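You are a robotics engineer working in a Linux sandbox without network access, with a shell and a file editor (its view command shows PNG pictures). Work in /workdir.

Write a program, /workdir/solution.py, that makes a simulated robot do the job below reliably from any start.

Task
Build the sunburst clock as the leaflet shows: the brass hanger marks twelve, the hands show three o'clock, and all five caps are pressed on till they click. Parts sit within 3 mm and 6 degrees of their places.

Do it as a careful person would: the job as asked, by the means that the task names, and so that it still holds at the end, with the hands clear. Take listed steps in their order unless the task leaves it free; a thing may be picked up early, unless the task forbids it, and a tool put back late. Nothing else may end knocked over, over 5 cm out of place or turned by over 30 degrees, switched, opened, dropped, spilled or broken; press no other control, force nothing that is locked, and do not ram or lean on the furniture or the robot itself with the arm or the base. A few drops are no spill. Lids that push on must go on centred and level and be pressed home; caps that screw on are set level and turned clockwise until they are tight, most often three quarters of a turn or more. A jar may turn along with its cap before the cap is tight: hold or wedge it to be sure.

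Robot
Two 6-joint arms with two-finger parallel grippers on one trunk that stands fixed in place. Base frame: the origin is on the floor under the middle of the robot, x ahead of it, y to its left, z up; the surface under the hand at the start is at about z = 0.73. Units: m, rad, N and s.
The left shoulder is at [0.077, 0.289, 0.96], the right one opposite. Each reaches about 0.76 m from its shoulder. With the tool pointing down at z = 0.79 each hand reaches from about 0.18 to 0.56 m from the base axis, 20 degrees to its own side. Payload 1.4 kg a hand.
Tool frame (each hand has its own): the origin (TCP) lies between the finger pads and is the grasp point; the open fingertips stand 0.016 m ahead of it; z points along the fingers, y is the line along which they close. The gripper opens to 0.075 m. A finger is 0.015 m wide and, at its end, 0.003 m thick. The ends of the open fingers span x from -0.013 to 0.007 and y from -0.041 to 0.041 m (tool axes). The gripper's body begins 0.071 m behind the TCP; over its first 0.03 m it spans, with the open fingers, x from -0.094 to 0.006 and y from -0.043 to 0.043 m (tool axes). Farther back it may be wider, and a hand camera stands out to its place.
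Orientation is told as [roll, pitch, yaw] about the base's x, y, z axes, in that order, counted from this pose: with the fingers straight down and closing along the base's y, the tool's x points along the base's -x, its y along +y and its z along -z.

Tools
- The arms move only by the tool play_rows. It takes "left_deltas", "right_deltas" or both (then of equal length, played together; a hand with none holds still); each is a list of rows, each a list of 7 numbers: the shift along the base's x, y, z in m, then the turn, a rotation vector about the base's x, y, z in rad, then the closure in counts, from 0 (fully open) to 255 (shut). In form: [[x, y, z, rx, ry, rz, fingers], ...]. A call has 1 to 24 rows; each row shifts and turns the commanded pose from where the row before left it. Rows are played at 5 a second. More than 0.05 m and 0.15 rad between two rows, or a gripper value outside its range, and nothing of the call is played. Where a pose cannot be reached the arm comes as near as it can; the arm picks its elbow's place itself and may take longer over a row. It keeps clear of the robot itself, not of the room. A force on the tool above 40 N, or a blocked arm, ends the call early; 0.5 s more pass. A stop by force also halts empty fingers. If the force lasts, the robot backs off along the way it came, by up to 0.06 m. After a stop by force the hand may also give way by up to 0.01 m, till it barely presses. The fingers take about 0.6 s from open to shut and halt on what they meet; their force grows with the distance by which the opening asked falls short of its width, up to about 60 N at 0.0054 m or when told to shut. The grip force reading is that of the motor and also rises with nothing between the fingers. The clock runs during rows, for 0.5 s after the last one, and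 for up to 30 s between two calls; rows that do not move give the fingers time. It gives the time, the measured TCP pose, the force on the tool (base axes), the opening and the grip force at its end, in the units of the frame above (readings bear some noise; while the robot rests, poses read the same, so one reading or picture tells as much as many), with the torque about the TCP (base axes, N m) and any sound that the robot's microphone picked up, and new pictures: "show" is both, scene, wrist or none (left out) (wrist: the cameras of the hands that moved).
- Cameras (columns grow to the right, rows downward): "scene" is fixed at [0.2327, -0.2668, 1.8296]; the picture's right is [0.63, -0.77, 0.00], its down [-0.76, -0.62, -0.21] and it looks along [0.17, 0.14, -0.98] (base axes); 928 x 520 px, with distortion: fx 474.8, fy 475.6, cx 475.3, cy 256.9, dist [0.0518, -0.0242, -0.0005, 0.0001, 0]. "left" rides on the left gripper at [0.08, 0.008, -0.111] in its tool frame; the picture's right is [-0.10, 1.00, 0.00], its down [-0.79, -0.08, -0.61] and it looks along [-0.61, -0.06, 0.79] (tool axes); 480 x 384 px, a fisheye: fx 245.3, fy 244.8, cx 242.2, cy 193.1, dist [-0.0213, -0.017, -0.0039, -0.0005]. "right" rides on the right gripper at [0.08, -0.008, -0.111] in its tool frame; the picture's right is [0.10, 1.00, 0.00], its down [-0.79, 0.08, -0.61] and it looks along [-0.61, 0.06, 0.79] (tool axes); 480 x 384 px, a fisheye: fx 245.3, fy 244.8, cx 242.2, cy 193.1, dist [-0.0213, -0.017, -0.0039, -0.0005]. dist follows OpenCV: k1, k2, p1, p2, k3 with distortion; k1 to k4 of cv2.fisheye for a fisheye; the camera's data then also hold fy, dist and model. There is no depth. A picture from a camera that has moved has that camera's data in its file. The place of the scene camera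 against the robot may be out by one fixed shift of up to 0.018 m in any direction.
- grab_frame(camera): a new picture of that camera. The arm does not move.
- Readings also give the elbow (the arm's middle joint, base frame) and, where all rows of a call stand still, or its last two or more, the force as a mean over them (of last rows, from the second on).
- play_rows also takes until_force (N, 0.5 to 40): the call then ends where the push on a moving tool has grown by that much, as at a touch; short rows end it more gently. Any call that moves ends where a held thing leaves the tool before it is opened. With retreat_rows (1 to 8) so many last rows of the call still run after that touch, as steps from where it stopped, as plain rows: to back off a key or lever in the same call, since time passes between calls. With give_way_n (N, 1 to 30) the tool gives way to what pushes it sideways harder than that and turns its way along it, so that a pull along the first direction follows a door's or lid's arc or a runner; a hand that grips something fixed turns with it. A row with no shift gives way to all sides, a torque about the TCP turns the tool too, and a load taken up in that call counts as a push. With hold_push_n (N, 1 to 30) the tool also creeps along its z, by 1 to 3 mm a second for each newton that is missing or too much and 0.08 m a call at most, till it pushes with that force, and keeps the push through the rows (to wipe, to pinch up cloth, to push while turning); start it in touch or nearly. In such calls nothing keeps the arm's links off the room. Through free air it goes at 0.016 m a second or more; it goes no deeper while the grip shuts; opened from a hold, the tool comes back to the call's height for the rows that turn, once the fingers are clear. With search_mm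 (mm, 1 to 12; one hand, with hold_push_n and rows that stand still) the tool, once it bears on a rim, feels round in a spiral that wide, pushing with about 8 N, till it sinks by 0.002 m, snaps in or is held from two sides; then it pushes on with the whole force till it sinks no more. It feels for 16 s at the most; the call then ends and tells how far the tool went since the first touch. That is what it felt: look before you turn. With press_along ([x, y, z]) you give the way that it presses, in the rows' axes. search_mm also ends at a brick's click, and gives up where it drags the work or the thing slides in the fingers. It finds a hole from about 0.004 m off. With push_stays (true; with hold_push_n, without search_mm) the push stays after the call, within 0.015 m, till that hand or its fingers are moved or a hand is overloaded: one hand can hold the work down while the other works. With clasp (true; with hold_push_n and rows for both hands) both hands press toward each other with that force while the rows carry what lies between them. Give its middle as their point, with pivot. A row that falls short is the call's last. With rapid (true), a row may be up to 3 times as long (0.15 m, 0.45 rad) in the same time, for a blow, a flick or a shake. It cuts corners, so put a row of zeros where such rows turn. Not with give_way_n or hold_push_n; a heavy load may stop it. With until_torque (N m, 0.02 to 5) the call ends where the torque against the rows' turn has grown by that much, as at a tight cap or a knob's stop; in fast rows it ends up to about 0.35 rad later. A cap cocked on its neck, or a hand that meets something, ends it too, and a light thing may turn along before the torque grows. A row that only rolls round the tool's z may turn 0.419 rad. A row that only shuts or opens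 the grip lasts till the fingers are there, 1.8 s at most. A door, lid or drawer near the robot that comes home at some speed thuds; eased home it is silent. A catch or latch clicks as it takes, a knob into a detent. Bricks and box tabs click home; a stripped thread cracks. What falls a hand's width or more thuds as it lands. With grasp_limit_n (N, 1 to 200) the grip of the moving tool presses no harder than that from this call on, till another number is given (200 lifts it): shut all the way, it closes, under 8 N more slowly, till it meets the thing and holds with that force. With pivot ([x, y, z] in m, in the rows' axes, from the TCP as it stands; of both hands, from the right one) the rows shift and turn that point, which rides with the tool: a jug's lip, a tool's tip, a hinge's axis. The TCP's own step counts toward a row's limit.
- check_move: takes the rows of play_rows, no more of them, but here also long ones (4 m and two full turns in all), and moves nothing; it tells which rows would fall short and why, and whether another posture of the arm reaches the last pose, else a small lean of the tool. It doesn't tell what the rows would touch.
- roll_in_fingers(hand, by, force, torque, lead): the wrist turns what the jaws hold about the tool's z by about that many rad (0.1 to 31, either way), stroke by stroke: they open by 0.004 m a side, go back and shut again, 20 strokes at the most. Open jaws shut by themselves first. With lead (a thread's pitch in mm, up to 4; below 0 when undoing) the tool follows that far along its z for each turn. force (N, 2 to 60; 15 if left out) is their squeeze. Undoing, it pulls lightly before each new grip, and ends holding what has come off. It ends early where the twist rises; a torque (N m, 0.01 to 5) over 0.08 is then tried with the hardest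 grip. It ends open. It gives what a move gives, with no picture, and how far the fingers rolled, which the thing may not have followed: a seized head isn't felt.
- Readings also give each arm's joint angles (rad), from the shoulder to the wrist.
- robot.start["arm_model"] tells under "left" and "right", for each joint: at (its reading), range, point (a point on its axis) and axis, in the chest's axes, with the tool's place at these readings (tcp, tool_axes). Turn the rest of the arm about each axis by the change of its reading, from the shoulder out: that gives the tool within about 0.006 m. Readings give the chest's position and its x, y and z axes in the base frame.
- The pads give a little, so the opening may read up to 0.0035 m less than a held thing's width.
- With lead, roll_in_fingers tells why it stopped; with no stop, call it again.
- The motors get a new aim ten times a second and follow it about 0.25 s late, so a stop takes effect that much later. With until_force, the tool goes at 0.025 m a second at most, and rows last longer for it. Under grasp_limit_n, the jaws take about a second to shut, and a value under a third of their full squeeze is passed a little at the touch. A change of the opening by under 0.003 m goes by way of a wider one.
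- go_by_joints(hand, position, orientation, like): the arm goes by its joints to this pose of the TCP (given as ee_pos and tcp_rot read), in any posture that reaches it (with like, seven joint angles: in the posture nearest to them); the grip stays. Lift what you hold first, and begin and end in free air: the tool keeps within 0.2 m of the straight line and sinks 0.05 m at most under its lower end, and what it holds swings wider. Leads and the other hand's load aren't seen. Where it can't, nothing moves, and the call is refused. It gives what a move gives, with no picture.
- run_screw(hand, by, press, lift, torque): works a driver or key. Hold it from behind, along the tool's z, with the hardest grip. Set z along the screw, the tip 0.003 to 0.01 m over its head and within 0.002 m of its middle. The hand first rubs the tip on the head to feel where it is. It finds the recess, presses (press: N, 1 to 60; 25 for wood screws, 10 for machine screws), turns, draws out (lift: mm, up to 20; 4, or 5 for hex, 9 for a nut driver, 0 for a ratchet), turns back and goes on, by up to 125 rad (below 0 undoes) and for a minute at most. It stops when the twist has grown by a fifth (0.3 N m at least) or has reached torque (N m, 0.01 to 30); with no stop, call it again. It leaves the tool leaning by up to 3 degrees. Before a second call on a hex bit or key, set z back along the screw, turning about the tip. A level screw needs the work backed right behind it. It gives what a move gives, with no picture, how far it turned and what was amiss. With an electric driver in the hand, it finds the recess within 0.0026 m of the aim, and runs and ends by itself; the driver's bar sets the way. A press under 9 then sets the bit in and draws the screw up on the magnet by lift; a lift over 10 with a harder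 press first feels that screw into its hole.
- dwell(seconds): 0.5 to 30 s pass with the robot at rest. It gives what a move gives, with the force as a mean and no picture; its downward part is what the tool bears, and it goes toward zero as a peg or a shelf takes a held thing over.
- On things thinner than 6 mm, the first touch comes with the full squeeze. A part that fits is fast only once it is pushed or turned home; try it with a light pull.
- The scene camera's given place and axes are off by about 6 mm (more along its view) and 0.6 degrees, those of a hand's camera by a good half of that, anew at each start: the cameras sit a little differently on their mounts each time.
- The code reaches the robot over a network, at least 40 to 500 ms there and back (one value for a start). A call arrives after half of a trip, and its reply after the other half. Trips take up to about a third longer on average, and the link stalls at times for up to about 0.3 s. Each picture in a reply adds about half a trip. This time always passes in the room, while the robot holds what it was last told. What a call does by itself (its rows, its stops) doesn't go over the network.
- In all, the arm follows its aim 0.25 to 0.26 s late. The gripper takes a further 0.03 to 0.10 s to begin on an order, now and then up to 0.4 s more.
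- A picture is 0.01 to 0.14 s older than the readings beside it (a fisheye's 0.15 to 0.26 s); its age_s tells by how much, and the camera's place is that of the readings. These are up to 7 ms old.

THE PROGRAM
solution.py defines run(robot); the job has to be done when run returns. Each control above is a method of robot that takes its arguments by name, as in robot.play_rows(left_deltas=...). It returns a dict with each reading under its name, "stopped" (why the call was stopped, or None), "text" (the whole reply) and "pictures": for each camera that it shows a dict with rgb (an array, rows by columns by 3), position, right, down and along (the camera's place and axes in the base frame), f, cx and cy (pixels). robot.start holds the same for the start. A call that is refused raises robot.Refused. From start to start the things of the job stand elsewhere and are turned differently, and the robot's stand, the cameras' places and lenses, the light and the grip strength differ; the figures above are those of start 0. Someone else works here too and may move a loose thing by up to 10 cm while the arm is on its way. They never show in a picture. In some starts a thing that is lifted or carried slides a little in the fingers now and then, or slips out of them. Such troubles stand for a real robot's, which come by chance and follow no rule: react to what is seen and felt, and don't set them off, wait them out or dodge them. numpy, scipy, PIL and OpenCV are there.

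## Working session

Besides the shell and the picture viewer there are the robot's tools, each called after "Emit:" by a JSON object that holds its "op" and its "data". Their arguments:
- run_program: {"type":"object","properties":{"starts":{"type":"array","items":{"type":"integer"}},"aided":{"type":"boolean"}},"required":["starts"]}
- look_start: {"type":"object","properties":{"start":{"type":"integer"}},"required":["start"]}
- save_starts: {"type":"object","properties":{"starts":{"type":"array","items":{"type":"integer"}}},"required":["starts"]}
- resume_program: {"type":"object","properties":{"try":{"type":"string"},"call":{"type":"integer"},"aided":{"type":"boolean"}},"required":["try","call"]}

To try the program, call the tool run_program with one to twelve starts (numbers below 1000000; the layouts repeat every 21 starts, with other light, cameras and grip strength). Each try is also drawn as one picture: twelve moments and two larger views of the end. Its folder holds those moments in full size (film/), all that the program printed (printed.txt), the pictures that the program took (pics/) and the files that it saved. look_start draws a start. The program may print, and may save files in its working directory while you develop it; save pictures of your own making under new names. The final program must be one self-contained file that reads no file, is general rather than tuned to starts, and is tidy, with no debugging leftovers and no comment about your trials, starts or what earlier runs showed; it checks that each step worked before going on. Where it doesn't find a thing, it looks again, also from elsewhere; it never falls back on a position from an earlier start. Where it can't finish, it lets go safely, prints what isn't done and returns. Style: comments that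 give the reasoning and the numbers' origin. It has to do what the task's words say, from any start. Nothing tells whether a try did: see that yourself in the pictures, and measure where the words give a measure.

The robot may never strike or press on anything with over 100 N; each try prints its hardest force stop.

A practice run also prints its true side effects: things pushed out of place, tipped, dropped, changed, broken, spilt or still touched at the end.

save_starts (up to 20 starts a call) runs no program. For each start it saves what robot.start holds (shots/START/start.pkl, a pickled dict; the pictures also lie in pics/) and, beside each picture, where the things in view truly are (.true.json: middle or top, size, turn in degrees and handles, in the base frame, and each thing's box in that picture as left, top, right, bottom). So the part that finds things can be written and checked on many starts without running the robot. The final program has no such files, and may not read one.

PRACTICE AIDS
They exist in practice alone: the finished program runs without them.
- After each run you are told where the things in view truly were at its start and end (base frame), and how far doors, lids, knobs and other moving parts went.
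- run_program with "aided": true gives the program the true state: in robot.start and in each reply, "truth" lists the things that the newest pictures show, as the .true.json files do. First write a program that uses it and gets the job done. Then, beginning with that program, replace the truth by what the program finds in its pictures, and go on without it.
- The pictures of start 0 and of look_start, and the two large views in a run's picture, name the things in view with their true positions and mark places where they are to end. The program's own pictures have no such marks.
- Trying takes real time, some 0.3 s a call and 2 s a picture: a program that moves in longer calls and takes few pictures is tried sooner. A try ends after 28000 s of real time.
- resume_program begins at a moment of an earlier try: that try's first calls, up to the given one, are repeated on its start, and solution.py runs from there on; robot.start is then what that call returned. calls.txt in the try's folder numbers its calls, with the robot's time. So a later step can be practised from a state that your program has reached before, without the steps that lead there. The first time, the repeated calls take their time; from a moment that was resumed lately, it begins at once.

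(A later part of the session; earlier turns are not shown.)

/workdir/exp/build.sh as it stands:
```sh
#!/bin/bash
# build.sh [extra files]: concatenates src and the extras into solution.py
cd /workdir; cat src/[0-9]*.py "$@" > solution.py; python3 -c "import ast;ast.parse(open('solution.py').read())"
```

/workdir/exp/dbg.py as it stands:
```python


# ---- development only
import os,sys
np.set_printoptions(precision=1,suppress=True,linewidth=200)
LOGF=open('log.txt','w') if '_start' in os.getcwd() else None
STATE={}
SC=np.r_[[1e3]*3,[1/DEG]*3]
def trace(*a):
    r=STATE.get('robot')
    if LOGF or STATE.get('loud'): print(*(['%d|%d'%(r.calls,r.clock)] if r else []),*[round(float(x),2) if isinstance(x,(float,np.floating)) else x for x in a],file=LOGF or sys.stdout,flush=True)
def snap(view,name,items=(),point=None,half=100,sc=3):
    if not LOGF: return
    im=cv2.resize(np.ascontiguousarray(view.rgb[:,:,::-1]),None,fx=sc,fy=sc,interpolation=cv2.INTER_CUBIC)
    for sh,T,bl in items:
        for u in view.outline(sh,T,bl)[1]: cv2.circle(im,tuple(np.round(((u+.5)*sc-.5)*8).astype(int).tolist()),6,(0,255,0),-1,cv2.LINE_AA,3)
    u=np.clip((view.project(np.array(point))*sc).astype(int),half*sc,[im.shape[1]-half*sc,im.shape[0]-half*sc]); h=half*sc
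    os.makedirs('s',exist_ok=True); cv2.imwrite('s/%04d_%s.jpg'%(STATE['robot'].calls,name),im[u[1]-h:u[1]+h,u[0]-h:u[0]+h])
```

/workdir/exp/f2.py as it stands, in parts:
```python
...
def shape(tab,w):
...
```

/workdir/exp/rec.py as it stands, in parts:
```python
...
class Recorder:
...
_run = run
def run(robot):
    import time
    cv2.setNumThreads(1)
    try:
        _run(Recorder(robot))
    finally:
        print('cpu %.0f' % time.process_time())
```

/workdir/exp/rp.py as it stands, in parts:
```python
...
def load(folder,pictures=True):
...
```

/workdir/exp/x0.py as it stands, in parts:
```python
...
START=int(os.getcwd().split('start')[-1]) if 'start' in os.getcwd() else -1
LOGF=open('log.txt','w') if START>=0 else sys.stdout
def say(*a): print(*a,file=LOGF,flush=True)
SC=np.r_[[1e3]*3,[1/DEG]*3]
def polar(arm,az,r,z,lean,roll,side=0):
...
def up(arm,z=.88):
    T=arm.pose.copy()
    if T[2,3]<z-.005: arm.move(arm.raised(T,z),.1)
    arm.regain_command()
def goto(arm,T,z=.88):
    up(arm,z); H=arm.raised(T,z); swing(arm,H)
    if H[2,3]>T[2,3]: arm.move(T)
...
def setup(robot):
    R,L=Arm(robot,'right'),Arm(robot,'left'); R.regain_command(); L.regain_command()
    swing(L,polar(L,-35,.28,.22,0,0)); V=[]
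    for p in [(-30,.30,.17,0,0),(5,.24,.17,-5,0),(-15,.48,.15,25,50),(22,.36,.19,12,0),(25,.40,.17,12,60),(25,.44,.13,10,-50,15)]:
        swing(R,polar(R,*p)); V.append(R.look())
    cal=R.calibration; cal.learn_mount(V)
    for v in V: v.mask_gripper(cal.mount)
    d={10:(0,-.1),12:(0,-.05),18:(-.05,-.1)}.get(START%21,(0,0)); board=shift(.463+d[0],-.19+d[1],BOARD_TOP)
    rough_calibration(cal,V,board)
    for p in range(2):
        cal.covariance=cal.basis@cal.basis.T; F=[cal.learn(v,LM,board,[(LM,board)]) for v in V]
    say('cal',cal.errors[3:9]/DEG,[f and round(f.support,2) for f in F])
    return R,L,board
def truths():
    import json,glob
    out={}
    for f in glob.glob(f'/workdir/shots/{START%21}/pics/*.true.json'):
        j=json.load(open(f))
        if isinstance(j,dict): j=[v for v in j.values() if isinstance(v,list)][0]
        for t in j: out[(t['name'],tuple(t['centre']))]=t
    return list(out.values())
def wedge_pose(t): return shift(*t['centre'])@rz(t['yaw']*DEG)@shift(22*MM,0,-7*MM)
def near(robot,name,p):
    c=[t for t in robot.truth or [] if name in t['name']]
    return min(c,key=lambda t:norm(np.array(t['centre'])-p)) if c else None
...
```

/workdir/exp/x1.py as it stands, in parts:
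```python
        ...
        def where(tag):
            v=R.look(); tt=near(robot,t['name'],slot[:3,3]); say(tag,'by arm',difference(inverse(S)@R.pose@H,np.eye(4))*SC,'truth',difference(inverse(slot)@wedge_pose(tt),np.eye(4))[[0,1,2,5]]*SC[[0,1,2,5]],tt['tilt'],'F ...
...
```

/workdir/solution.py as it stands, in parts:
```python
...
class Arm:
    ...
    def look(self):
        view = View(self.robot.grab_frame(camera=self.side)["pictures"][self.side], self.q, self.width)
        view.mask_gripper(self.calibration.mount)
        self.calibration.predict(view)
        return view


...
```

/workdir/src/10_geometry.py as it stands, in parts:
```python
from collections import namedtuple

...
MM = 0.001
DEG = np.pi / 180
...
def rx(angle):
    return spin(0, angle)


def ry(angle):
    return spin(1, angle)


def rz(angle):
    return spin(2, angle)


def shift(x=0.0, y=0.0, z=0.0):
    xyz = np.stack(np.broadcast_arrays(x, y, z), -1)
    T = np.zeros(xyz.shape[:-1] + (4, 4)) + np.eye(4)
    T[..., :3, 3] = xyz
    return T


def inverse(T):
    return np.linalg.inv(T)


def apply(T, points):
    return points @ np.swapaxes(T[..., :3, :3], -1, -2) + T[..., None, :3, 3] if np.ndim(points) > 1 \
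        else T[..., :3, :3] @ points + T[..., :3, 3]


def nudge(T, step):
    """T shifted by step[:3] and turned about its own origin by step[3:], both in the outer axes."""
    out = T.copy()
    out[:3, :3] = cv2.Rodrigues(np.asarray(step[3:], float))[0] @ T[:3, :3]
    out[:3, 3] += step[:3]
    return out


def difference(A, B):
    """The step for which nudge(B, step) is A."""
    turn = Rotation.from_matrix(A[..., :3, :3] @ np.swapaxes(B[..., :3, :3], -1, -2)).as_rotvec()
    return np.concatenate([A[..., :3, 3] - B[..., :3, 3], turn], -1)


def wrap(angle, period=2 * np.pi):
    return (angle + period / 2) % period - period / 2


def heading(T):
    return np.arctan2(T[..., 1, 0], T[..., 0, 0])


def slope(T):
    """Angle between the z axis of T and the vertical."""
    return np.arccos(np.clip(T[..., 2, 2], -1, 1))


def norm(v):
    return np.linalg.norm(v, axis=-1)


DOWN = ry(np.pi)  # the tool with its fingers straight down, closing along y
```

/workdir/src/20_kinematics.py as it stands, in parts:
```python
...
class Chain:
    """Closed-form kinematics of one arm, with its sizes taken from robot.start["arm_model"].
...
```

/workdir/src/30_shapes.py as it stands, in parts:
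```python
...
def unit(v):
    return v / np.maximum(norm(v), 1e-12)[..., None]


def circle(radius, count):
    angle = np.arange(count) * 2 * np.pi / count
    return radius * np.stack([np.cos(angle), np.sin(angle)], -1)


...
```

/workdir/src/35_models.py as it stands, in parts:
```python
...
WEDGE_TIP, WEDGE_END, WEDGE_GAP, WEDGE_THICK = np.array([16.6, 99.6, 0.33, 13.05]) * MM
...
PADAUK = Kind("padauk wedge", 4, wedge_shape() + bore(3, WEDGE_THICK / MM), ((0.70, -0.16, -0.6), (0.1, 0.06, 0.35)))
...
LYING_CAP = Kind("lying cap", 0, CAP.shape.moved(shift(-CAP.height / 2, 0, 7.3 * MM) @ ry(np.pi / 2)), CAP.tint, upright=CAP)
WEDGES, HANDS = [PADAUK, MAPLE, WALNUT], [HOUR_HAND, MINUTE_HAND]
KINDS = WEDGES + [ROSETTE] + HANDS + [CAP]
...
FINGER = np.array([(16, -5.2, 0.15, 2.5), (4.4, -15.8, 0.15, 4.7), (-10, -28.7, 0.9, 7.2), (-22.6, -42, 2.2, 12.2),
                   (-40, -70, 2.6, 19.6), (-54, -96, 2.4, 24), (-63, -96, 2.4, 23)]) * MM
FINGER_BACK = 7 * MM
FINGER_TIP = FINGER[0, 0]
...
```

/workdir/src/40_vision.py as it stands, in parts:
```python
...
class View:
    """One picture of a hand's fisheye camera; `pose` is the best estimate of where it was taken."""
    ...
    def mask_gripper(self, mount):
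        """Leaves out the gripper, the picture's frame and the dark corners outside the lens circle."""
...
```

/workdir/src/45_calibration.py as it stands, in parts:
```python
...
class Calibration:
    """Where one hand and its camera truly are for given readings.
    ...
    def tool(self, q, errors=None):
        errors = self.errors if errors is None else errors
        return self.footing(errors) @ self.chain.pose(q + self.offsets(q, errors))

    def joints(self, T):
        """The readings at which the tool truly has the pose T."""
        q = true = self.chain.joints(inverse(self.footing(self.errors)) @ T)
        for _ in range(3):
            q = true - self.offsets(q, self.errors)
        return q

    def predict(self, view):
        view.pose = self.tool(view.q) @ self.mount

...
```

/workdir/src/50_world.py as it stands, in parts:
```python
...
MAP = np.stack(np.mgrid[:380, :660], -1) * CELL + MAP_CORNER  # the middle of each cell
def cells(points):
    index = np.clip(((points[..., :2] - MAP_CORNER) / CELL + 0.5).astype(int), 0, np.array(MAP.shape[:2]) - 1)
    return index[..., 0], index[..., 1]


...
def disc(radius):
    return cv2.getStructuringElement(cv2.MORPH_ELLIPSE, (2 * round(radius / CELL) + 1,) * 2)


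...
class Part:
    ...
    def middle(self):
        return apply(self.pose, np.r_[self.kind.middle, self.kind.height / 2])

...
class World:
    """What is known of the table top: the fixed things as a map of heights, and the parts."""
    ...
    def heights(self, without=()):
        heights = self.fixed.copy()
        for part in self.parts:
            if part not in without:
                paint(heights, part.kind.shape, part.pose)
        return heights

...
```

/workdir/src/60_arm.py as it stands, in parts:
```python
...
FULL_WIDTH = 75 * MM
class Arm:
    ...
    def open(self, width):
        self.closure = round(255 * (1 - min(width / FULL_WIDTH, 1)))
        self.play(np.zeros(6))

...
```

```bash
cd /workdir; cat > src/70_grasps.py <<'E'


# ---------------------------------------------------------------- grasps

def gripper_points():
    """Points on the gripper's outside: x, y, z, the share of the opening that adds to y, and the room asked for."""
    depths = np.array([16, 12, 8, 4.4, -3, -10, -16, -23, -31, -40, -47, -54]) * MM
    front, inner, outer = (np.interp(-depths, -FINGER[:, 0], FINGER[:, k]) for k in (1, 2, 3))
    room = np.interp(-depths, [-0.005, 0.03], [1.2 * MM, 6 * MM])
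    finger = [np.c_[x, side * y, depths, np.full(12, side / 2), room] for side in (1, -1)
              for x, y in ((front, inner), (front, outer), (np.full(12, FINGER_BACK), outer), (front / 2 + 0.003, outer))]
    body = [(x, y, z, 0, 0.008) for x in np.linspace(-0.094, 0.006, 5) for y in (-0.043, 0, 0.043) for z in (-0.071, -0.11)]
    camera = [(0.083 + x, y, -0.116, 0, 0.028) for x, y in circle(0.018, 4)]
    return np.vstack(finger + [body, camera])


GRIPPER = gripper_points()


class Obstacles:
    """A map of heights, widened by 2 mm for the fingertips and by 8 mm for the rest of the gripper."""

    def __init__(self, heights):
        self.near, self.wider, self.far = (cv2.dilate(heights, disc(by * MM)) for by in (2, 4, 8))

    def room(self, tools, width, tips=None):
        """Height to spare under the gripper at each pose of the tool."""
        local = GRIPPER[:, :3] + np.multiply.outer(width, GRIPPER[:, 3])[..., None] * (0, 1, 0)
        points = apply(tools, local)
        at = cells(points)
        below = np.where(GRIPPER[:, 2] > 0, (self.near if tips is None else tips)[at], self.far[at])
        return (points[..., 2] - below - GRIPPER[:, 4]).min(-1)


def pinch(lean, side=0.0):
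    """The tool with the middle of its fingertips at the origin, closing along y and leaning towards x."""
    return rx(side) @ ry(-lean) @ DOWN @ shift(-MM, 0, -FINGER_TIP)


Grasps = namedtuple("Grasps", "pose width fine cost")


def grasp_table(kind):
    """Ways to hold a part: the tool's pose in its frame, the width held, whether the part can be fitted so, a cost."""
    leans = np.array([-26, -15, -7, 0, 7, 15, 22, 28, 34, 40, 45])
    # Each way: where along the part, the fingertips' height, the turn against the part (degrees), fine, cost.
    if kind in WEDGES:
        # A fine grasp takes only the top 4.3 mm, so the wedge is on its pin before a finger meets a neighbour.
        ways = [(-7, WEDGE_THICK / MM - 4.3, 0, True, 0)]
        ways += [(x, z, turn, False, abs(x + 14) / 30 + z / 10 + (turn / 35) ** 2) for x in (-4, -14, -26) for z in (3.5, 7)
                 for turn in (0, 15, -15, 30, -30, 42, -42, 52, -52)]
    elif kind in HANDS:
        ways = [(0, 3, turn, True, abs(turn) / 40) for turn in (0, 15, -15, 30, -30)]
    elif kind is LYING_CAP:
        ways = [(0, 2.5, turn, turn == 0, abs(turn) / 20) for turn in (0, 20, -20, 70, -70, 90)]
    else:
        ways = [(0, 2.5, 0, True, 0)]
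    pad = np.array([(x, 0, z) for z in np.arange(16, -11, -1.0) for x in (7, np.interp(z, FINGER[::-1, 0] / MM, FINGER[::-1, 1] / MM))]) * MM
    rows = []
    for (x, z, turn, fine, cost), flip, lean in product(ways, [0] if kind.is_round else [0, 180], leans):
        frame = shift(x * MM) @ rz((turn + flip) * DEG)
        touching = apply(pinch(lean * DEG), pad)
        lift = z * MM - touching[:, 2].min()
        touching = touching[touching[:, 2] + lift < kind.height, 0]
        # The pads, which may lean, are set with the middle of what touches at the chosen place.
        along = (touching.min() + touching.max()) / 2 * (kind in WEDGES)
        solid = apply(inverse(frame), kind.tops[kind.tops[:, 2] > z * MM])
        across = solid[abs(solid[:, 0]) < np.ptp(touching) / 2, 1]
        width = np.ptp(across) + MM
        for side in (0,) if fine and kind in WEDGES else (0, -10, 10):
            pose = frame @ shift(-along, (across.min() + across.max()) / 2, lift + (width / 2 + 0.002) * abs(np.sin(side * DEG))) \
                @ pinch(lean * DEG, side * DEG)
            depth = kind.height - z * MM - width * abs(np.sin(side * DEG))
            if width < FULL_WIDTH - 8 * MM and depth > 2 * MM:
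                rows.append((pose, width, fine and side == 0 and abs(lean) < 30, cost + (lean / 30) ** 2 + abs(side) / 7))
    return Grasps(*map(np.array, zip(*rows)))


def turned(kind, pose):
    """The poses at which a part looks the same."""
    return pose @ rz(np.arange(0, 360, 15) * DEG if kind.is_round else np.zeros(1))


def effort(arm, tools, rise):
    """A cost for reaching poses of the tool and for rising from them: it grows towards the joints' limits."""
    margin = np.minimum(*(arm.chain.margin(arm.joints(shift(z=z) @ tools)) for z in (0, rise)))
    return np.where(margin > 0.02, 0.08 / (np.maximum(margin, 0) + 0.03), np.inf)


def pick_costs(arm, part, grasps, obstacles):
    """For each way of holding a part and each of its equal poses: the cost of picking it so, and the opening to come with."""
    tools = turned(part.kind, part.pose) @ grasps.pose[:, None]
    cost = effort(arm, tools, 15 * MM) + grasps.cost[:, None]
    ok = np.isfinite(cost)
    tools, width = tools[ok], np.broadcast_to(grasps.width[:, None], ok.shape)[ok]
    extra, opening = np.full(len(tools), np.inf), np.zeros(cost.shape)
    closes = obstacles.room(tools, width) > 0
    # A wide opening and room beside the fingers forgive more.
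    for gap, tips, price in ((3.5 * MM, obstacles.near, 1.6), (3.5 * MM, obstacles.wider, 0.8), (7 * MM, obstacles.wider, 0)):
        wide = np.minimum(width + 2 * gap, FULL_WIDTH)
        fits = closes & (obstacles.room(tools, wide, tips) > 0)
        extra[fits] = price
        opening[ok] = np.where(fits, wide, opening[ok])
    cost[ok] += extra
    return cost, opening


def place_costs(arm, poses, in_hand, width, obstacles, rise):
    """The cost of leaving a part at poses (second axis), for each way it is held (first axis)."""
    tools = poses @ inverse(in_hand)[:, None]
    cost = effort(arm, tools, rise)
    ok = np.isfinite(cost)
    width = np.broadcast_to(np.reshape(width, (-1, 1)), ok.shape)[ok]
    cost[ok] += np.where(np.minimum(obstacles.room(tools[ok], width), obstacles.room(tools[ok], width + 8 * MM)) > 0, 0, np.inf)
    return cost
E
sed -i 's/^from collections import namedtuple/from collections import namedtuple\nfrom itertools import product/' src/10_geometry.py
exp/build.sh exp/dbg.py; cd exp; cat > p1.py <<'E'
from dv import *
WW=pickle.load(open('worlds.pkl','rb')); K={k.name:k for k in KINDS}; t=time.process_time(); TB={k:grasp_table(k) for k in KINDS}; print([len(g.cost) for g in TB.values()],time.process_time()-t)
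class A:
    def __init__(s,c): s.chain=c.chain; s.joints=c.joints
for s,(board,clock,fixed,inp,parts,cals) in WW.items():
    W=World(board); W.fixed=fixed; W.parts=[Part(K[n],T) for n,T in parts]; txt=str(s); t=time.process_time()
    for p in W.parts:
        O=Obstacles(W.heights([p])); g=TB[p.kind]; best=(np.inf,)
        for side in cals:
            c,o=pick_costs(A(cals[side]),p,g,O); n=c.min(1).argmin()
            if c.min()<best[0]: best=(c.min(),side,n)
        if best[0]>2.6:
            txt+='\n    %s %s tilt %.0f: '%(p.kind.name,p.middle[:2].round(3),slope(p.pose)/DEG)
            if len(best)>1:
                T=g.pose[best[2]]; txt+='%.1f %s turn %.0f tilt %.0f side %.0f z %.0f'%(best[0],best[1],wrap(np.arctan2(T[0,1],T[1,1]),np.pi)/DEG,180-slope(T)/DEG,np.arcsin(T[2,1])/DEG,apply(T,np.array([0,0,.016]))[2]*1e3)
    print(txt,' t %.1f'%(time.process_time()-t))
E
OMP_NUM_THREADS=1 python3 p1.py
```

```text
[1426, 1426, 1426, 11, 330, 330, 33] 0.906205608
2
    padauk wedge [0.71 0.17] tilt 0: 3.7 left turn -30 tilt 45 side 0 z 8
    maple wedge [ 0.66 -0.45] tilt 0: 3.9 right turn 42 tilt 40 side 0 z 8
    cap [0.75 0.31] tilt 0:   t 0.9
4
    padauk wedge [ 0.68 -0.48] tilt 0: 2.9 right turn -15 tilt 40 side 0 z 8
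    walnut wedge [ 0.67 -0.02] tilt 1:   t 0.9
5
    maple wedge [0.68 0.12] tilt 0: 2.9 left turn 15 tilt 40 side 0 z 8
    cap [ 0.67 -0.11] tilt 0: 3.9 right turn 0 tilt 41 side 10 z 8
    maple wedge [ 0.69 -0.55] tilt 1:   t 0.8
7
    padauk wedge [ 0.52 -0.62] tilt 14: 3.6 right turn 30 tilt 40 side 0 z 11
    maple wedge [0.67 0.08] tilt 3:   t 0.9
10
    padauk wedge [0.68 0.03] tilt 1: 5.7 left turn -15 tilt 46 side 10 z 12  t 0.9
12
    padauk wedge [ 0.66 -0.57] tilt 0: 4.3 right turn -30 tilt 40 side 0 z 11
    maple wedge [0.68 0.05] tilt 0: 5.5 left turn -30 tilt 41 side 10 z 12
    walnut wedge [ 0.66 -0.43] tilt 6: 3.5 right turn -30 tilt 40 side 0 z 11  t 0.9
16
    maple wedge [0.68 0.07] tilt 0: 4.4 left turn 0 tilt 41 side -10 z 12
    maple wedge [ 0.68 -0.59] tilt 1: 
    cap [0.66 0.01] tilt 0: 4.0 right turn 0 tilt 41 side 10 z 8  t 0.8
18  t 0.9
19
    walnut wedge [ 0.64 -0.24] tilt 19: 5.7 right turn 52 tilt 45 side 0 z 12
    rosette [ 0.74 -0.45] tilt 0: 
    cap [0.67 0.01] tilt 0: 3.9 left turn 0 tilt 41 side -10 z 8  t 0.9
```

```bash
cd /workdir/exp; grep -A2 -h "drag" ../runs/011_start*/log.txt; cat > p2.py <<'E'
from dv import *
import json,glob
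out=[]
for s in range(21):
    T={}
    for d in (s,s+21):
      for f in glob.glob(f'/workdir/shots/{d}/pics/*.true.json'):
        j=json.load(open(f))
        if isinstance(j,dict): j=[v for v in j.values() if isinstance(v,list)][0]
        for t in j: T[(t['name'],tuple(np.round(t['centre'],2)))]=t
    txt=''
    for t in T.values():
        c=np.array(t['centre']); d=min((c[:2]-(.06,y) for y in(-.3,.3)),key=norm); r=norm(d); rel=wrap(t['yaw']*DEG-np.arctan2(d[1],d[0]))/DEG
        if r>.625 or ('wedge' in t['name'] and r>.58 and 50<abs(rel)<130): txt+=' %s(%.3f,%.3f) r%.3f %s t%d;'%(t['name'][:7],c[0],c[1],r,'h%d'%rel if 'wedge' in t['name'] else '',t['tilt'])
    if txt: print(s,txt)
E
python3 p2.py
```

```text
drag lean 5 10 [0.35, -0.521, 0.746] 126.0 pressed [0.35, -0.521, 0.746] 126.0 F [0.67, -0.18, 8.36] [-0.7  0.4 -0.1  0.2  0.3 -0.3]
   moved [0. 0. 0.] 126.0 tool [-1.7  1.8  0.1 -2.8 -3.7 -0.1] F [4.04, -2.95, 8.42]
   moved [-1.  1.  0.] 126.0 tool [-5.5  4.7 -0.1 -5.2 -7.1 -0.1] F [4.94, -3.36, 7.53]
0  padauk (0.675,0.078) r0.654 h33 t0;
1  padauk (0.696,-0.496) r0.666 h44 t0; maple c(0.692,0.127) r0.655 h-18 t0; walnut (0.661,-0.362) r0.604 h-80 t0;
2  padauk (0.708,0.157) r0.664 h142 t0; walnut (0.628,0.002) r0.641 h-119 t0; maple c(0.667,-0.447) r0.625 h-95 t0;
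4  walnut (0.667,-0.033) r0.663 h65 t0; padauk (0.676,-0.478) r0.641 h-32 t0;
5  maple c(0.687,0.112) r0.655 h-160 t0; maple c(0.683,-0.564) r0.677 h105 t0;
6  padauk (0.668,-0.556) r0.660 h-83 t0; maple c(0.652,0.124) r0.618 h-81 t12;
7  maple c(0.661,0.089) r0.637 h-103 t13;
8  padauk (0.679,0.151) r0.637 h-51 t0; maple c(0.649,0.037) r0.645 h-108 t10; clock r(0.670,-0.583) r0.672  t0;
9  brass c(0.664,-0.078) r0.644  t0;
10  padauk (0.679,0.027) r0.677 h-34 t0; brass c(0.659,-0.094) r0.633  t0;
11  walnut (0.655,-0.059) r0.642 h159 t7; padauk (0.664,-0.212) r0.610 h-105 t0; maple c(0.664,0.156) r0.621 h99 t0;
12  padauk (0.655,-0.572) r0.654 h-69 t0; maple c(0.678,0.047) r0.668 h-62 t0; walnut (0.646,-0.456) r0.606 h109 t14; clock r(0.670,-0.084) r0.647  t0; brass c(0.620,-0.021) r0.626  t0;
13  maple c(0.676,0.153) r0.633 h-174 t0;
14  maple c(0.677,0.164) r0.632 h-24 t0; clock r(0.666,-0.123) r0.631  t0;
15  padauk (0.681,0.138) r0.642 h79 t0; walnut (0.651,0.029) r0.650 h-154 t8;
16  maple c(0.687,-0.600) r0.695 h144 t0; maple c(0.688,0.068) r0.669 h-152 t0; brass c(0.651,0.007) r0.660  t180;
17  walnut (0.574,-0.028) r0.582 h58 t0; brass c(0.653,0.006) r0.662  t0;
18  walnut (0.628,-0.059) r0.617 h-118 t0; maple c(0.458,-0.731) r0.587 h-111 t0;
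19  walnut (0.640,-0.245) r0.583 h83 t20; clock r(0.743,-0.439) r0.697  t0;
20  clock r(0.675,-0.516) r0.652  t0;
```

```bash
cd /workdir/exp; cat > p3.py <<'E'
from dv import *
WW=pickle.load(open('worlds.pkl','rb')); K={k.name:k for k in KINDS}; TB={k:grasp_table(k) for k in KINDS}
for s,xy in ((4,(.67,-.02)),(5,(.69,-.55)),(7,(.67,.08)),(16,(.68,-.59)),(19,(.74,-.45))):
    board,clock,fixed,inp,parts,cals=WW[s]; W=World(board); W.fixed=fixed; W.parts=[Part(K[n],T) for n,T in parts]
    p=min(W.parts,key=lambda p:norm(p.middle[:2]-xy)); O=Obstacles(W.heights([p])); g=TB[p.kind]; print(s,p.kind.name,board[:3,3].round(3),p.middle.round(3),heading(p.pose)/DEG)
    for side,c in cals.items():
        T=(turned(p.kind,p.pose)@g.pose[:,None]); q=c.joints(T); m=c.chain.margin(q); w=np.broadcast_to(g.width[:,None],m.shape)
        room=np.minimum(O.room(T,w),O.room(T,w+.007)); el=np.where(c.chain.margin(q*[1,1,0,1,1,1]+[0,0,1,0,0,0])>0,q[...,2],-9)
        i=np.unravel_index(np.where(room>0,el,-9).argmax(),m.shape); j=np.unravel_index(el.argmax(),m.shape)
        if el[j]>-.3: print('   ',side,c.errors[:3]*1e3,c.errors[3:9]/DEG,'best free elbow %.2f'%el[i],'any %.2f room %.1f'%(el[j],room[j]*1e3))
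c=WW[4][5]['right']; ch=c.chain; print(ch.low,ch.high,ch.links,ch.tcp,ch.root,ch.offset)
for lean in (40,45,48,55,60,65):
  out=[]
  for roll in (0,30,60,90,115):
    r=np.arange(.5,.8,.002); T=shift(*ch.root[:2])@shift(r,0,.742)@ry(-lean*DEG)@rz(roll*DEG)@DOWN@shift(-MM,0,-.016); m=ch.margin(ch.joints(T)); k=np.where(m>.02)[0][-1]
    O=Obstacles(np.full(MAP.shape[:2],.73)); out.append('%d: %.3f room %.0f/%.0f'%(roll,r[k],O.room(T[k],0.)*1e3,O.room(T[k],.06)*1e3))
  print(lean,out)
E
OMP_NUM_THREADS=1 python3 p3.py
```

```text
4 walnut wedge [ 0.46 -0.19  0.74] [ 0.67 -0.02  0.74] 89.28086490896469
    right [-4.24  1.2  -0.36] [-0.64  0.38  0.82 -1.14 -1.49  3.29] best free elbow -0.12 any 0.47 room -32.0
    left [18.26  5.19 -9.46] [-0.59  0.34  0.43  4.64 -1.16 -2.17] best free elbow -0.07 any 0.39 room -7.6
5 maple wedge [ 0.46 -0.19  0.74] [ 0.69 -0.55  0.74] 82.38961055371469
    right [-9.28  0.09  2.68] [ 0.4   0.06  0.84 -3.27  0.1   1.16] best free elbow -0.28 any -0.12 room -16.5
7 maple wedge [ 0.47 -0.19  0.74] [0.67 0.08 0.74] -116.65076564690479
    left [ 6.84 10.4  -2.31] [-0.55  0.56  0.51 -0.5   1.21 -3.24] best free elbow -0.11 any 0.13 room -10.5
16 maple wedge [ 0.47 -0.19  0.74] [ 0.68 -0.59  0.74] 118.26209158551895
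    right [ 1.72  9.06 -0.33] [-0.16 -0.6   0.81 -0.42  1.35 -1.58] best free elbow -0.14 any 0.18 room -22.2
19 rosette [ 0.47 -0.19  0.74] [ 0.74 -0.45  0.73] 0.0016960947482131498
    right [ 5.28 22.06 -0.03] [-0.32 -0.17  0.86  0.5   5.15 -1.27] best free elbow -0.26 any -0.10 room -22.7
[-2.   -1.54  0.   -1.3  -1.54 -2.06] [2.   2.06 2.81 1.78 1.54 2.06] [0.26 0.25 0.07] [0.04 0.   0.17] [ 0.06 -0.3   0.96] 0.02003247363657319
40 ['0: 0.662 room 7/7', '30: 0.666 room 7/-3', '60: 0.678 room 7/-9', '90: 0.694 room 9/-10', '115: 0.708 room 8/-10']
45 ['0: 0.682 room 7/7', '30: 0.686 room 6/-4', '60: 0.696 room 7/-11', '90: 0.710 room 9/-12', '115: 0.722 room 7/-12']
48 ['0: 0.692 room -2/-2', '30: 0.696 room 6/-5', '60: 0.706 room 7/-12', '90: 0.718 room 9/-13', '115: 0.730 room 3/-14']
55 ['0: 0.716 room -22/-22', '30: 0.718 room -11/-11', '60: 0.726 room 7/-15', '90: 0.736 room 9/-16', '115: 0.744 room -11/-28']
60 ['0: 0.730 room -37/-37', '30: 0.732 room -25/-25', '60: 0.736 room 1/-16', '90: 0.744 room 9/-17', '115: 0.750 room -21/-37']
65 ['0: 0.740 room -51/-51', '30: 0.742 room -39/-39', '60: 0.746 room -12/-17', '90: 0.750 room 2/-19', '115: 0.756 room -31/-46']
```

```bash
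cd /workdir; cat > src/60_arm.py <<'E'


# ---------------------------------------------------------------- moving an arm

FULL_WIDTH = 75 * MM
TIP = shift(MM, 0, FINGER_TIP)  # the middle of the fingertips in the tool's frame


class Trouble(Exception):
    """A step didn't work; the job goes on from a fresh look."""


class Arm:
    """One arm. Poses are true ones, as far as the calibration knows them; `q` are joint angles as read."""

    # A joint only starts once its command leads it by this much, so every move is commanded that much further.
    STICTION = np.array([0.25, 0.8, 0.5, 0.35, 0.3, 0.4]) * DEG
    # Half the play between each motor, where the angle is read, and its link.
    BACKLASH = np.array([0.165, 0.03, 0.02, 0.04, 0.06, 0.03]) * DEG
    STIFFNESS = np.array([75, 75, 70, 12, 9, 9])  # N m / rad, from pressing on the board

    def __init__(self, robot, side):
        self.robot, self.side = robot, side
        self.chain = Chain(robot.start, side)
        self.q, self.heard = None, ""
        self.take(robot.start)
        picture = robot.start["pictures"][side]
        camera = shift(*picture["position"])
        camera[:3, :3] = Rotation.from_matrix(np.c_[picture["right"], picture["down"], picture["along"]]).as_matrix()
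        self.calibration = Calibration(self.chain, inverse(self.reading) @ camera)
        self.correction = np.eye(4)  # what the last picture adds to the calibration near this place
        self.command, self.strain, self.closure, self.white = None, np.zeros(6), 0, 1

    def take(self, reply):
        roll, pitch, yaw = reply[self.side + "_tcp_rot"]
        self.reading = shift(*reply[self.side + "_ee_pos"]) @ rz(yaw) @ ry(pitch) @ rx(roll) @ DOWN
        motors = self.chain.joints(self.reading)
        self.q = motors if self.q is None else np.clip(self.q, motors - self.BACKLASH, motors + self.BACKLASH)
        self.width = reply[self.side + "_width"]
        self.reply = reply
        self.heard += reply["text"]

    @property
    def pose(self):
        return self.correction @ self.calibration.tool(self.q)

    def joints(self, T):
        return self.calibration.joints(inverse(self.correction) @ T)

    def play(self, rows, **options):
        """Plays steps of the commanded pose with the present closure."""
        # A row may be 0.05 m and 0.15 rad long at most.
        pieces = (np.maximum(norm(rows[:, :3]) / 0.049, norm(rows[:, 3:]) / 0.149) + 1).astype(int)
        rows = np.repeat(np.c_[rows / pieces[:, None], np.full(len(rows), self.closure)], pieces, 0)
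        for first in range(0, len(rows), 24):
            self.take(self.robot.play_rows(**{self.side + "_deltas": rows[first:first + 24].tolist()}, **options))
            if self.reply["stopped"]:
                self.command, self.strain = None, np.zeros(6)
                raise Trouble(f"the {self.side} arm stopped: {self.reply['stopped']}")
            for row in rows[first:first + 24] if self.command is not None else ():
                self.command = nudge(self.command, row[:6])

    def regain_command(self):
        """After a stop the commanded pose is unknown; a move by joints to where the tool is sets it anew."""
        if self.command is None:
            here = self.reading
            turn = Rotation.from_matrix((here @ inverse(DOWN))[:3, :3]).as_euler("xyz")
            self.take(self.robot.go_by_joints(hand=self.side, position=here[:3, 3].tolist(), orientation=turn.tolist(),
                                              like=list(self.reply[self.side + "_joint angles"])))
            self.command = here

    def commands_along(self, path, speed):
        """Commanded poses that carry the joints along a dense path, easing in and out, with the lead that stiction needs."""
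        poses = self.chain.pose(path)
        steps = difference(poses[1:], poses[:-1])
        # A radian counts as 0.2 m, which makes the row's two limits come at about the same speed.
        length = np.r_[0, np.cumsum(np.maximum(norm(steps[:, :3]), 0.2 * norm(steps[:, 3:])) + 1e-9)]
        count = int(np.ceil(5 * length[-1] / speed)) + (2 if length[-1] > 4 * MM else 0)
        pace = np.minimum(np.minimum(np.arange(count) + 1, count - np.arange(count)), 3)
        places = length[-1] * np.cumsum(pace) / pace.sum()
        now, before = (np.stack([np.interp(at, length, joint) for joint in path.T], -1) for at in (places, places - 0.02))
        return self.chain.pose(now + (self.STICTION + self.BACKLASH) * np.clip((now - before) / (0.04 * DEG), -1, 1))

    def follow(self, *paths, speed=0.14):
        """Goes along joint paths, one after the other."""
        start = self.reading if self.command is None else self.command
        commands = np.concatenate([start[None]] + [self.commands_along(path, speed) for path in paths])
        self.play(np.vstack([difference(commands[1:], commands[:-1]), np.zeros(6)]))

    def line(self, start, end):
        """The joint path on which the fingertips go straight."""
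        step = difference(end @ TIP, start @ TIP)
        return self.joints(np.array([nudge(start @ TIP, part * step) for part in np.linspace(0, 1, 16)]) @ inverse(TIP))

    def move(self, target, speed=0.06, force=(0, 0, 0)):
        """Goes straight to a pose. To push with a force there, each joint is commanded on by its torque over its stiffness."""
        path = self.line(self.pose, target)
        lever = difference(self.chain.pose(path[-1] + 1e-6 * np.eye(6)) @ TIP, self.chain.pose(path[-1]) @ TIP)[:, :3] * 1e6
        before, self.strain = self.strain, lever @ force / self.STIFFNESS
        self.follow(path + np.linspace(before, self.strain, len(path)), speed=speed)

    def miss(self, target):
        return difference(target @ TIP, self.pose @ TIP)[:3]

    def settle(self, target, across, up, tries=4):
        """Steps on till the fingertips are near enough across and in height; sticking joints land 1 mm off at random."""
        for left in range(tries, -1, -1):
            miss = self.miss(target)
            trace("      miss", miss * 1e3)  #DBG
            if norm(miss[:2]) < across and abs(miss[2]) < up:
                return True
            if left:
                self.move(target, 0.03)
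        return False

    def raised(self, T, z):
        """The pose T lifted to the height z, and drawn towards the shoulder as far as the arm's reach asks."""
        inward = np.arange(0, 0.15, 0.003)[:, None] * unit(self.chain.root[:2] - T[:2, 3])
        poses = shift(*inward.T, max(z - T[2, 3], 0)) @ T
        return poses[np.argmax(np.minimum(self.chain.margin(self.joints(poses)), 0.015))]

    def open(self, width):
        closure = round(255 * (1 - min(width / FULL_WIDTH, 1)))
        if closure != self.closure:
            self.closure = closure
            self.play(np.zeros((1, 6)))

    def grip(self, force):
        self.closure = 255
        self.play(np.zeros((2, 6)), grasp_limit_n=force)

    def photograph(self):
        view = View(self.robot.grab_frame(camera=self.side)["pictures"][self.side], self.q, self.width)
        view.mask_gripper(self.calibration.mount)
        self.calibration.predict(view)
        view.white = self.white
        return view
E
python3 - <<'E'
p='/workdir/exp/x0.py'; s=open(p).read()
s=s.replace("LOGF=open('log.txt','w') if START>=0 else sys.stdout\ndef say(*a): print(*a,file=LOGF,flush=True)\n","say=trace\n")
s=s.replace("R.look()","R.photograph()").replace("def pinch(","def pinch0(").replace("arm.raised(T,z),.1)","arm.raised(T,z),.1)")
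s=s[:s.index('def snap(')]
open(p,'w').write(s)
p='/workdir/exp/rec.py'; s=open(p).read()
s=s.replace("        _run(Recorder(robot))","        STATE['robot']=Recorder(robot); _run(STATE['robot'])")
open(p,'w').write(s)
E
cat > exp/x3.py <<'E'
def run(robot):
    R,L,board=setup(robot); TR=truths(); R.grip(20)
    W=sorted([t for t in TR if ('wedge' in t['name'] or 'rosette' in t['name']) and t['tilt']==0 and t['centre'][1]<-.3],key=lambda t:-norm(np.array(t['centre'][:2])-(.06,-.3)))
    for t,(N,roll,lean,mode) in zip(W,[(2.5,60,52,'top'),(2.5,0,44,'top'),(5,60,45,'top'),(0,0,44,'hook')]):
        c=np.array(t['centre']); az=np.arctan2(c[1]+.3,c[0]-.06); u=np.array([np.cos(az),np.sin(az),0]); top=c[2]+(.006 if 'wedge' in t['name'] else .003)
        if 'wedge' in t['name']:
            P=apply(wedge_pose(t),PADAUK.tops); c0=apply(wedge_pose(t),np.array([-.013,0,0]))
            p=c0-u*.008 if mode=='top' else c0+u*(((P-c0)@u)[abs((P-c0)@[-u[1],u[0],0])<.008].max()+.012)
        else: p=c-u*.015
        T=shift(p[0],p[1],top+(.004 if mode=='top' else -.004))@rz(az)@ry(-lean*DEG)@rz(roll*DEG)@DOWN@inverse(TIP)
        if R.chain.margin(R.joints(T))<0: say('unreachable',t['name']); continue
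        goto(R,shift(z=.02)@T); R.move(T,.03); R.move(shift(z=-.002)@T,.03,(0,0,-N)); R.photograph(); p0=R.pose
        a=near(robot,t['name'],c); say(mode,N,roll,lean,t['name'],t['centre'],t['yaw'],'pressed',a['centre'],a['yaw'],'F',R.reply['right_ft_force'],R.miss(T)*1e3)
        for i in range(3):
            R.move(shift(*-u*.012*(i+1))@p0,.03,-u*N*.9-(0,0,N)); v=R.photograph(); a=near(robot,t['name'],np.array(a['centre']))
            say('   moved',(np.array(a['centre'])-c)*1e3,a['yaw'],'tool',difference(R.pose@TIP,p0@TIP)*SC,'F',R.reply['right_ft_force'])
        R.move(R.pose,.05); R.move(shift(z=.03)@R.pose,.05)
    up(R,.9)
E
exp/build.sh exp/dbg.py exp/x0.py exp/x3.py exp/rec.py
```

```text
(no output)
```

Emit:
{"op": "run_program", "data": {"starts": [1,19], "aided": true}}

```text
start 1: the program ran to its end; ended at 123 s after 73 calls; force stops 0; side effects: none; picture: runs/012_start1/film.png
truly, at the start (base frame, m): padauk clock wedge middle [0.3, -0.105, 0.74], turned 85.0 degrees; maple clock wedge middle [0.32, -0.53, 0.745], turned -171.0 degrees; walnut clock wedge middle [0.363, 0.021, 0.746], turned -88.0 degrees; padauk clock wedge middle [0.696, -0.496, 0.737], turned 27.0 degrees; maple clock wedge middle [0.528, 0.242, 0.742], turned 66.0 degrees; walnut clock wedge middle [0.377, -0.368, 0.746], turned 0.0 degrees; padauk clock wedge middle [0.415, 0.244, 0.742], turned -71.0 degrees; maple clock wedge middle [0.503, -0.599, 0.744], turned 35.0 degrees; walnut clock wedge middle [0.508, 0.036, 0.746], turned -57.0 degrees; padauk clock wedge middle [0.377, -0.452, 0.746], turned 180.0 degrees; maple clock wedge middle [0.692, 0.127, 0.737], turned -34.0 degrees; walnut clock wedge middle [0.661, -0.362, 0.737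], turned -86.0 degrees; clock rosette middle [0.647, -0.279, 0.74], turned 2.0 degrees; short hour hand middle [0.565, -0.418, 0.75], turned -90.0 degrees; long minute hand middle [0.597, -0.518, 0.75], turned -90.0 degrees; brass clock cap middle [0.612, 0.201, 0.745], turned -155.0 degrees
truly, at the end (base frame, m): padauk clock wedge middle [0.3, -0.105, 0.74], turned 85.0 degrees; maple clock wedge middle [0.32, -0.53, 0.745], turned -171.0 degrees; walnut clock wedge middle [0.363, 0.021, 0.746], turned -88.0 degrees; padauk clock wedge middle [0.696, -0.496, 0.737], turned 27.0 degrees; maple clock wedge middle [0.528, 0.242, 0.742], turned 66.0 degrees; walnut clock wedge middle [0.372, -0.367, 0.746], turned -1.0 degrees; padauk clock wedge middle [0.415, 0.244, 0.742], turned -71.0 degrees; maple clock wedge middle [0.503, -0.6, 0.744], turned 35.0 degrees; walnut clock wedge middle [0.508, 0.036, 0.746], turned -57.0 degrees; padauk clock wedge middle [0.378, -0.45, 0.746], turned 179.0 degrees; maple clock wedge middle [0.692, 0.127, 0.737], turned -34.0 degrees; walnut clock wedge middle [0.66, -0.362, 0.737], turned -86.0 degrees; clock rosette middle [0.647, -0.279, 0.74], turned 2.0 degrees; short hour hand middle [0.565, -0.418, 0.75], turned -90.0 degrees; long minute hand middle [0.597, -0.518, 0.75], turned -90.0 degrees; brass clock cap middle [0.612, 0.201, 0.745], turned -155.0 degrees
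cpu 2

start 19: the program ran to its end; ended at 106 s after 59 calls; force stops 0; side effects: none; picture: runs/012_start19/film.png
truly, at the start (base frame, m): padauk clock wedge middle [0.483, -0.012, 0.746], turned 180.0 degrees; maple clock wedge middle [0.464, -0.603, 0.742], turned 8.0 degrees; walnut clock wedge middle [0.381, 0.159, 0.746], turned -17.0 degrees; padauk clock wedge middle [0.433, -0.379, 0.746], turned -178.0 degrees; maple clock wedge middle [0.265, 0.072, 0.737], turned -69.0 degrees; walnut clock wedge middle [0.64, -0.245, 0.741], turned 89.0 degrees; padauk clock wedge middle [0.377, 0.072, 0.746], turned 180.0 degrees; maple clock wedge middle [0.355, -0.621, 0.737], turned -38.0 degrees; walnut clock wedge middle [0.502, 0.26, 0.737], turned -65.0 degrees; padauk clock wedge middle [0.306, -0.406, 0.743], turned -121.0 degrees; maple clock wedge middle [0.547, 0.077, 0.746], turned 138.0 degrees; walnut clock wedge middle [0.282, -0.274, 0.74], turned 32.0 degrees; clock rosette middle [0.743, -0.439, 0.735], turned 63.0 degrees; short hour hand middle [0.565, -0.418, 0.75], turned -90.0 degrees; long minute hand middle [0.597, -0.518, 0.75], turned -90.0 degrees; brass clock cap middle [0.499, 0.151, 0.745], turned -49.0 degrees
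truly, at the end (base frame, m): padauk clock wedge middle [0.483, -0.012, 0.746], turned 180.0 degrees; maple clock wedge middle [0.464, -0.603, 0.742], turned 9.0 degrees; walnut clock wedge middle [0.381, 0.159, 0.746], turned -17.0 degrees; padauk clock wedge middle [0.393, -0.374, 0.746], turned 180.0 degrees; maple clock wedge middle [0.265, 0.072, 0.737], turned -69.0 degrees; walnut clock wedge middle [0.64, -0.245, 0.741], turned 90.0 degrees; padauk clock wedge middle [0.377, 0.072, 0.746], turned 180.0 degrees; maple clock wedge middle [0.347, -0.614, 0.737], turned -35.0 degrees; walnut clock wedge middle [0.502, 0.26, 0.737], turned -65.0 degrees; padauk clock wedge middle [0.306, -0.406, 0.743], turned -121.0 degrees; maple clock wedge middle [0.547, 0.077, 0.746], turned 138.0 degrees; walnut clock wedge middle [0.282, -0.274, 0.74], turned 32.0 degrees; clock rosette middle [0.743, -0.439, 0.735], turned 63.0 degrees; short hour hand middle [0.565, -0.418, 0.75], turned -90.0 degrees; long minute hand middle [0.597, -0.518, 0.75], turned -90.0 degrees; brass clock cap middle [0.499, 0.151, 0.745], turned -49.0 degrees
cpu 1
```

```bash
cd /workdir; cat runs/012_start*/log.txt | cut -c1-190
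```

```text
15|24 cal [ 0.2 -0.2  1.1 -6.9 -0.5  2.4] [np.float64(0.61), np.float64(0.6), np.float64(0.65), np.float64(0.66), np.float64(0.66), np.float64(0.63)]
22|43 top 2.5 60 52 padauk clock wedge [0.696, -0.496, 0.737] 27.0 pressed [0.696, -0.496, 0.737] 27.0 F [-6.5, 1.6, 4.6] [ 0.3 -1.4  0.9]
24|45    moved [0. 0. 0.] 27.0 tool [-20.8   6.5 -13.8   0.6   2.1  -0.4] F [3.5, -1.2, 1.0]
26|47    moved [0. 0. 0.] 27.0 tool [-29.6   9.  -13.3   0.4   1.6   0.1] F [7.7, -1.1, -1.3]
28|49    moved [0. 0. 0.] 27.0 tool [-39.9  14.8 -13.1   0.7   1.4   0.1] F [8.9, -2.8, -1.9]
36|66 top 2.5 0 44 walnut clock wedge [0.661, -0.362, 0.737] -86.0 pressed [0.662, -0.362, 0.737] -86.0 F [-4.6, 1.3, 6.2] [ 1.9 -0.6  0.9]
38|68    moved [-1.  0.  0.] -86.0 tool [-19.7   2.1  -9.1   0.2   1.5  -0.1] F [4.4, -1.7, 0.9]
40|70    moved [-1.  0.  0.] -86.0 tool [-23.    2.6  -6.7  -0.   -0.4   0.1] F [8.7, -0.9, -1.8]
42|72    moved [-1.  0.  0.] -86.0 tool [-37.3   4.3  -4.2   0.1  -0.3  -0. ] F [5.6, 0.0, 1.1]
50|88 top 5 60 45 padauk clock wedge [0.377, -0.452, 0.746] 180.0 pressed [0.378, -0.451, 0.746] 179.0 F [-2.1, 0.2, 8.7] [-0.3 -1.   1.7]
52|91    moved [-12.   7.   0.] 179.0 tool [-16.5   8.5  -2.    0.4   0.1  -0.2] F [2.6, -3.2, 6.5]
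54|93    moved [-15.   9.   0.] 179.0 tool [-20.3   9.8  -2.    0.4   0.1  -0.1] F [3.6, -1.8, 3.6]
56|94    moved [-15.   9.   0.] 179.0 tool [-20.2   9.9  -2.    0.4   0.   -0.1] F [2.3, -1.3, 3.2]
64|110 hook 0 0 44 walnut clock wedge [0.377, -0.368, 0.746] 0.0 pressed [0.377, -0.368, 0.746] 0.0 F [3.4, -1.5, -2.6] [-15.3   4.8   4.4]
66|112    moved [0. 0. 0.] 0.0 tool [ 4.1 -0.1  0.   0.1 -0.4  0.5] F [2.2, -0.7, -0.4]
68|115    moved [0. 0. 0.] 0.0 tool [-4.6  1.4 -0.3 -0.  -1.2  0.7] F [2.3, -0.2, -2.6]
70|117    moved [-5.  1.  0.] -1.0 tool [-16.4   4.2   0.6   0.1  -1.3   0.8] F [1.6, 0.4, -3.7]
15|24 cal [ 1.4 -0.3  0.9  0.6  4.9 -1.2] [np.float64(0.71), np.float64(0.69), np.float64(0.69), np.float64(0.7), np.float64(0.67), np.float64(0.65)]
22|44 top 2.5 60 52 clock rosette [0.743, -0.439, 0.735] 63.0 pressed [0.743, -0.439, 0.735] 63.0 F [-3.9, 0.9, 5.0] [ 1.1 -0.5  2.3]
24|47    moved [0. 0. 0.] 63.0 tool [-16.4   2.7  -8.7   0.4   1.   -0.5] F [7.2, -2.2, 0.6]
26|49    moved [0. 0. 0.] 63.0 tool [-27.3   5.8  -8.2   0.2   0.9   0.1] F [6.7, -1.6, -1.1]
28|50    moved [0. 0. 0.] 63.0 tool [-38.7   9.   -7.9   0.5   0.6  -0.3] F [7.2, -1.9, -0.7]
36|69 top 2.5 0 44 maple clock wedge [0.355, -0.621, 0.737] -38.0 pressed [0.355, -0.621, 0.737] -38.0 F [-2.1, 1.5, 9.1] [ 1.7 -0.3 -1.2]
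38|71    moved [-4.  4.  0.] -37.0 tool [-10.4  10.5  -0.   -0.2   0.    0. ] F [2.0, -2.3, 2.4]
40|73    moved [-5.  6.  0.] -36.0 tool [-17.8  19.8   0.3  -0.2  -0.1   0.1] F [2.4, -1.8, 0.5]
42|75    moved [-8.  7.  0.] -35.0 tool [-26.8  28.    0.4  -0.1  -0.3  -0.4] F [2.5, -3.0, 1.2]
50|92 top 5 60 45 padauk clock wedge [0.433, -0.379, 0.746] -178.0 pressed [0.434, -0.38, 0.746] -178.0 F [-0.6, -0.2, 7.9] [0.7 0.7 1.6]
52|95    moved [-16.   1.   0.] -180.0 tool [-19.    1.3  -1.4  -0.3   0.6  -0.8] F [3.6, -1.1, 5.3]
54|96    moved [-29.   4.   0.] -179.0 tool [-31.4   4.4  -0.9  -0.5   0.6  -0.2] F [2.8, -0.2, 6.1]
56|98    moved [-39.   5.   0.] -180.0 tool [-42.3   6.6  -1.4  -0.3   0.7  -0.4] F [2.8, -1.8, 4.1]
```

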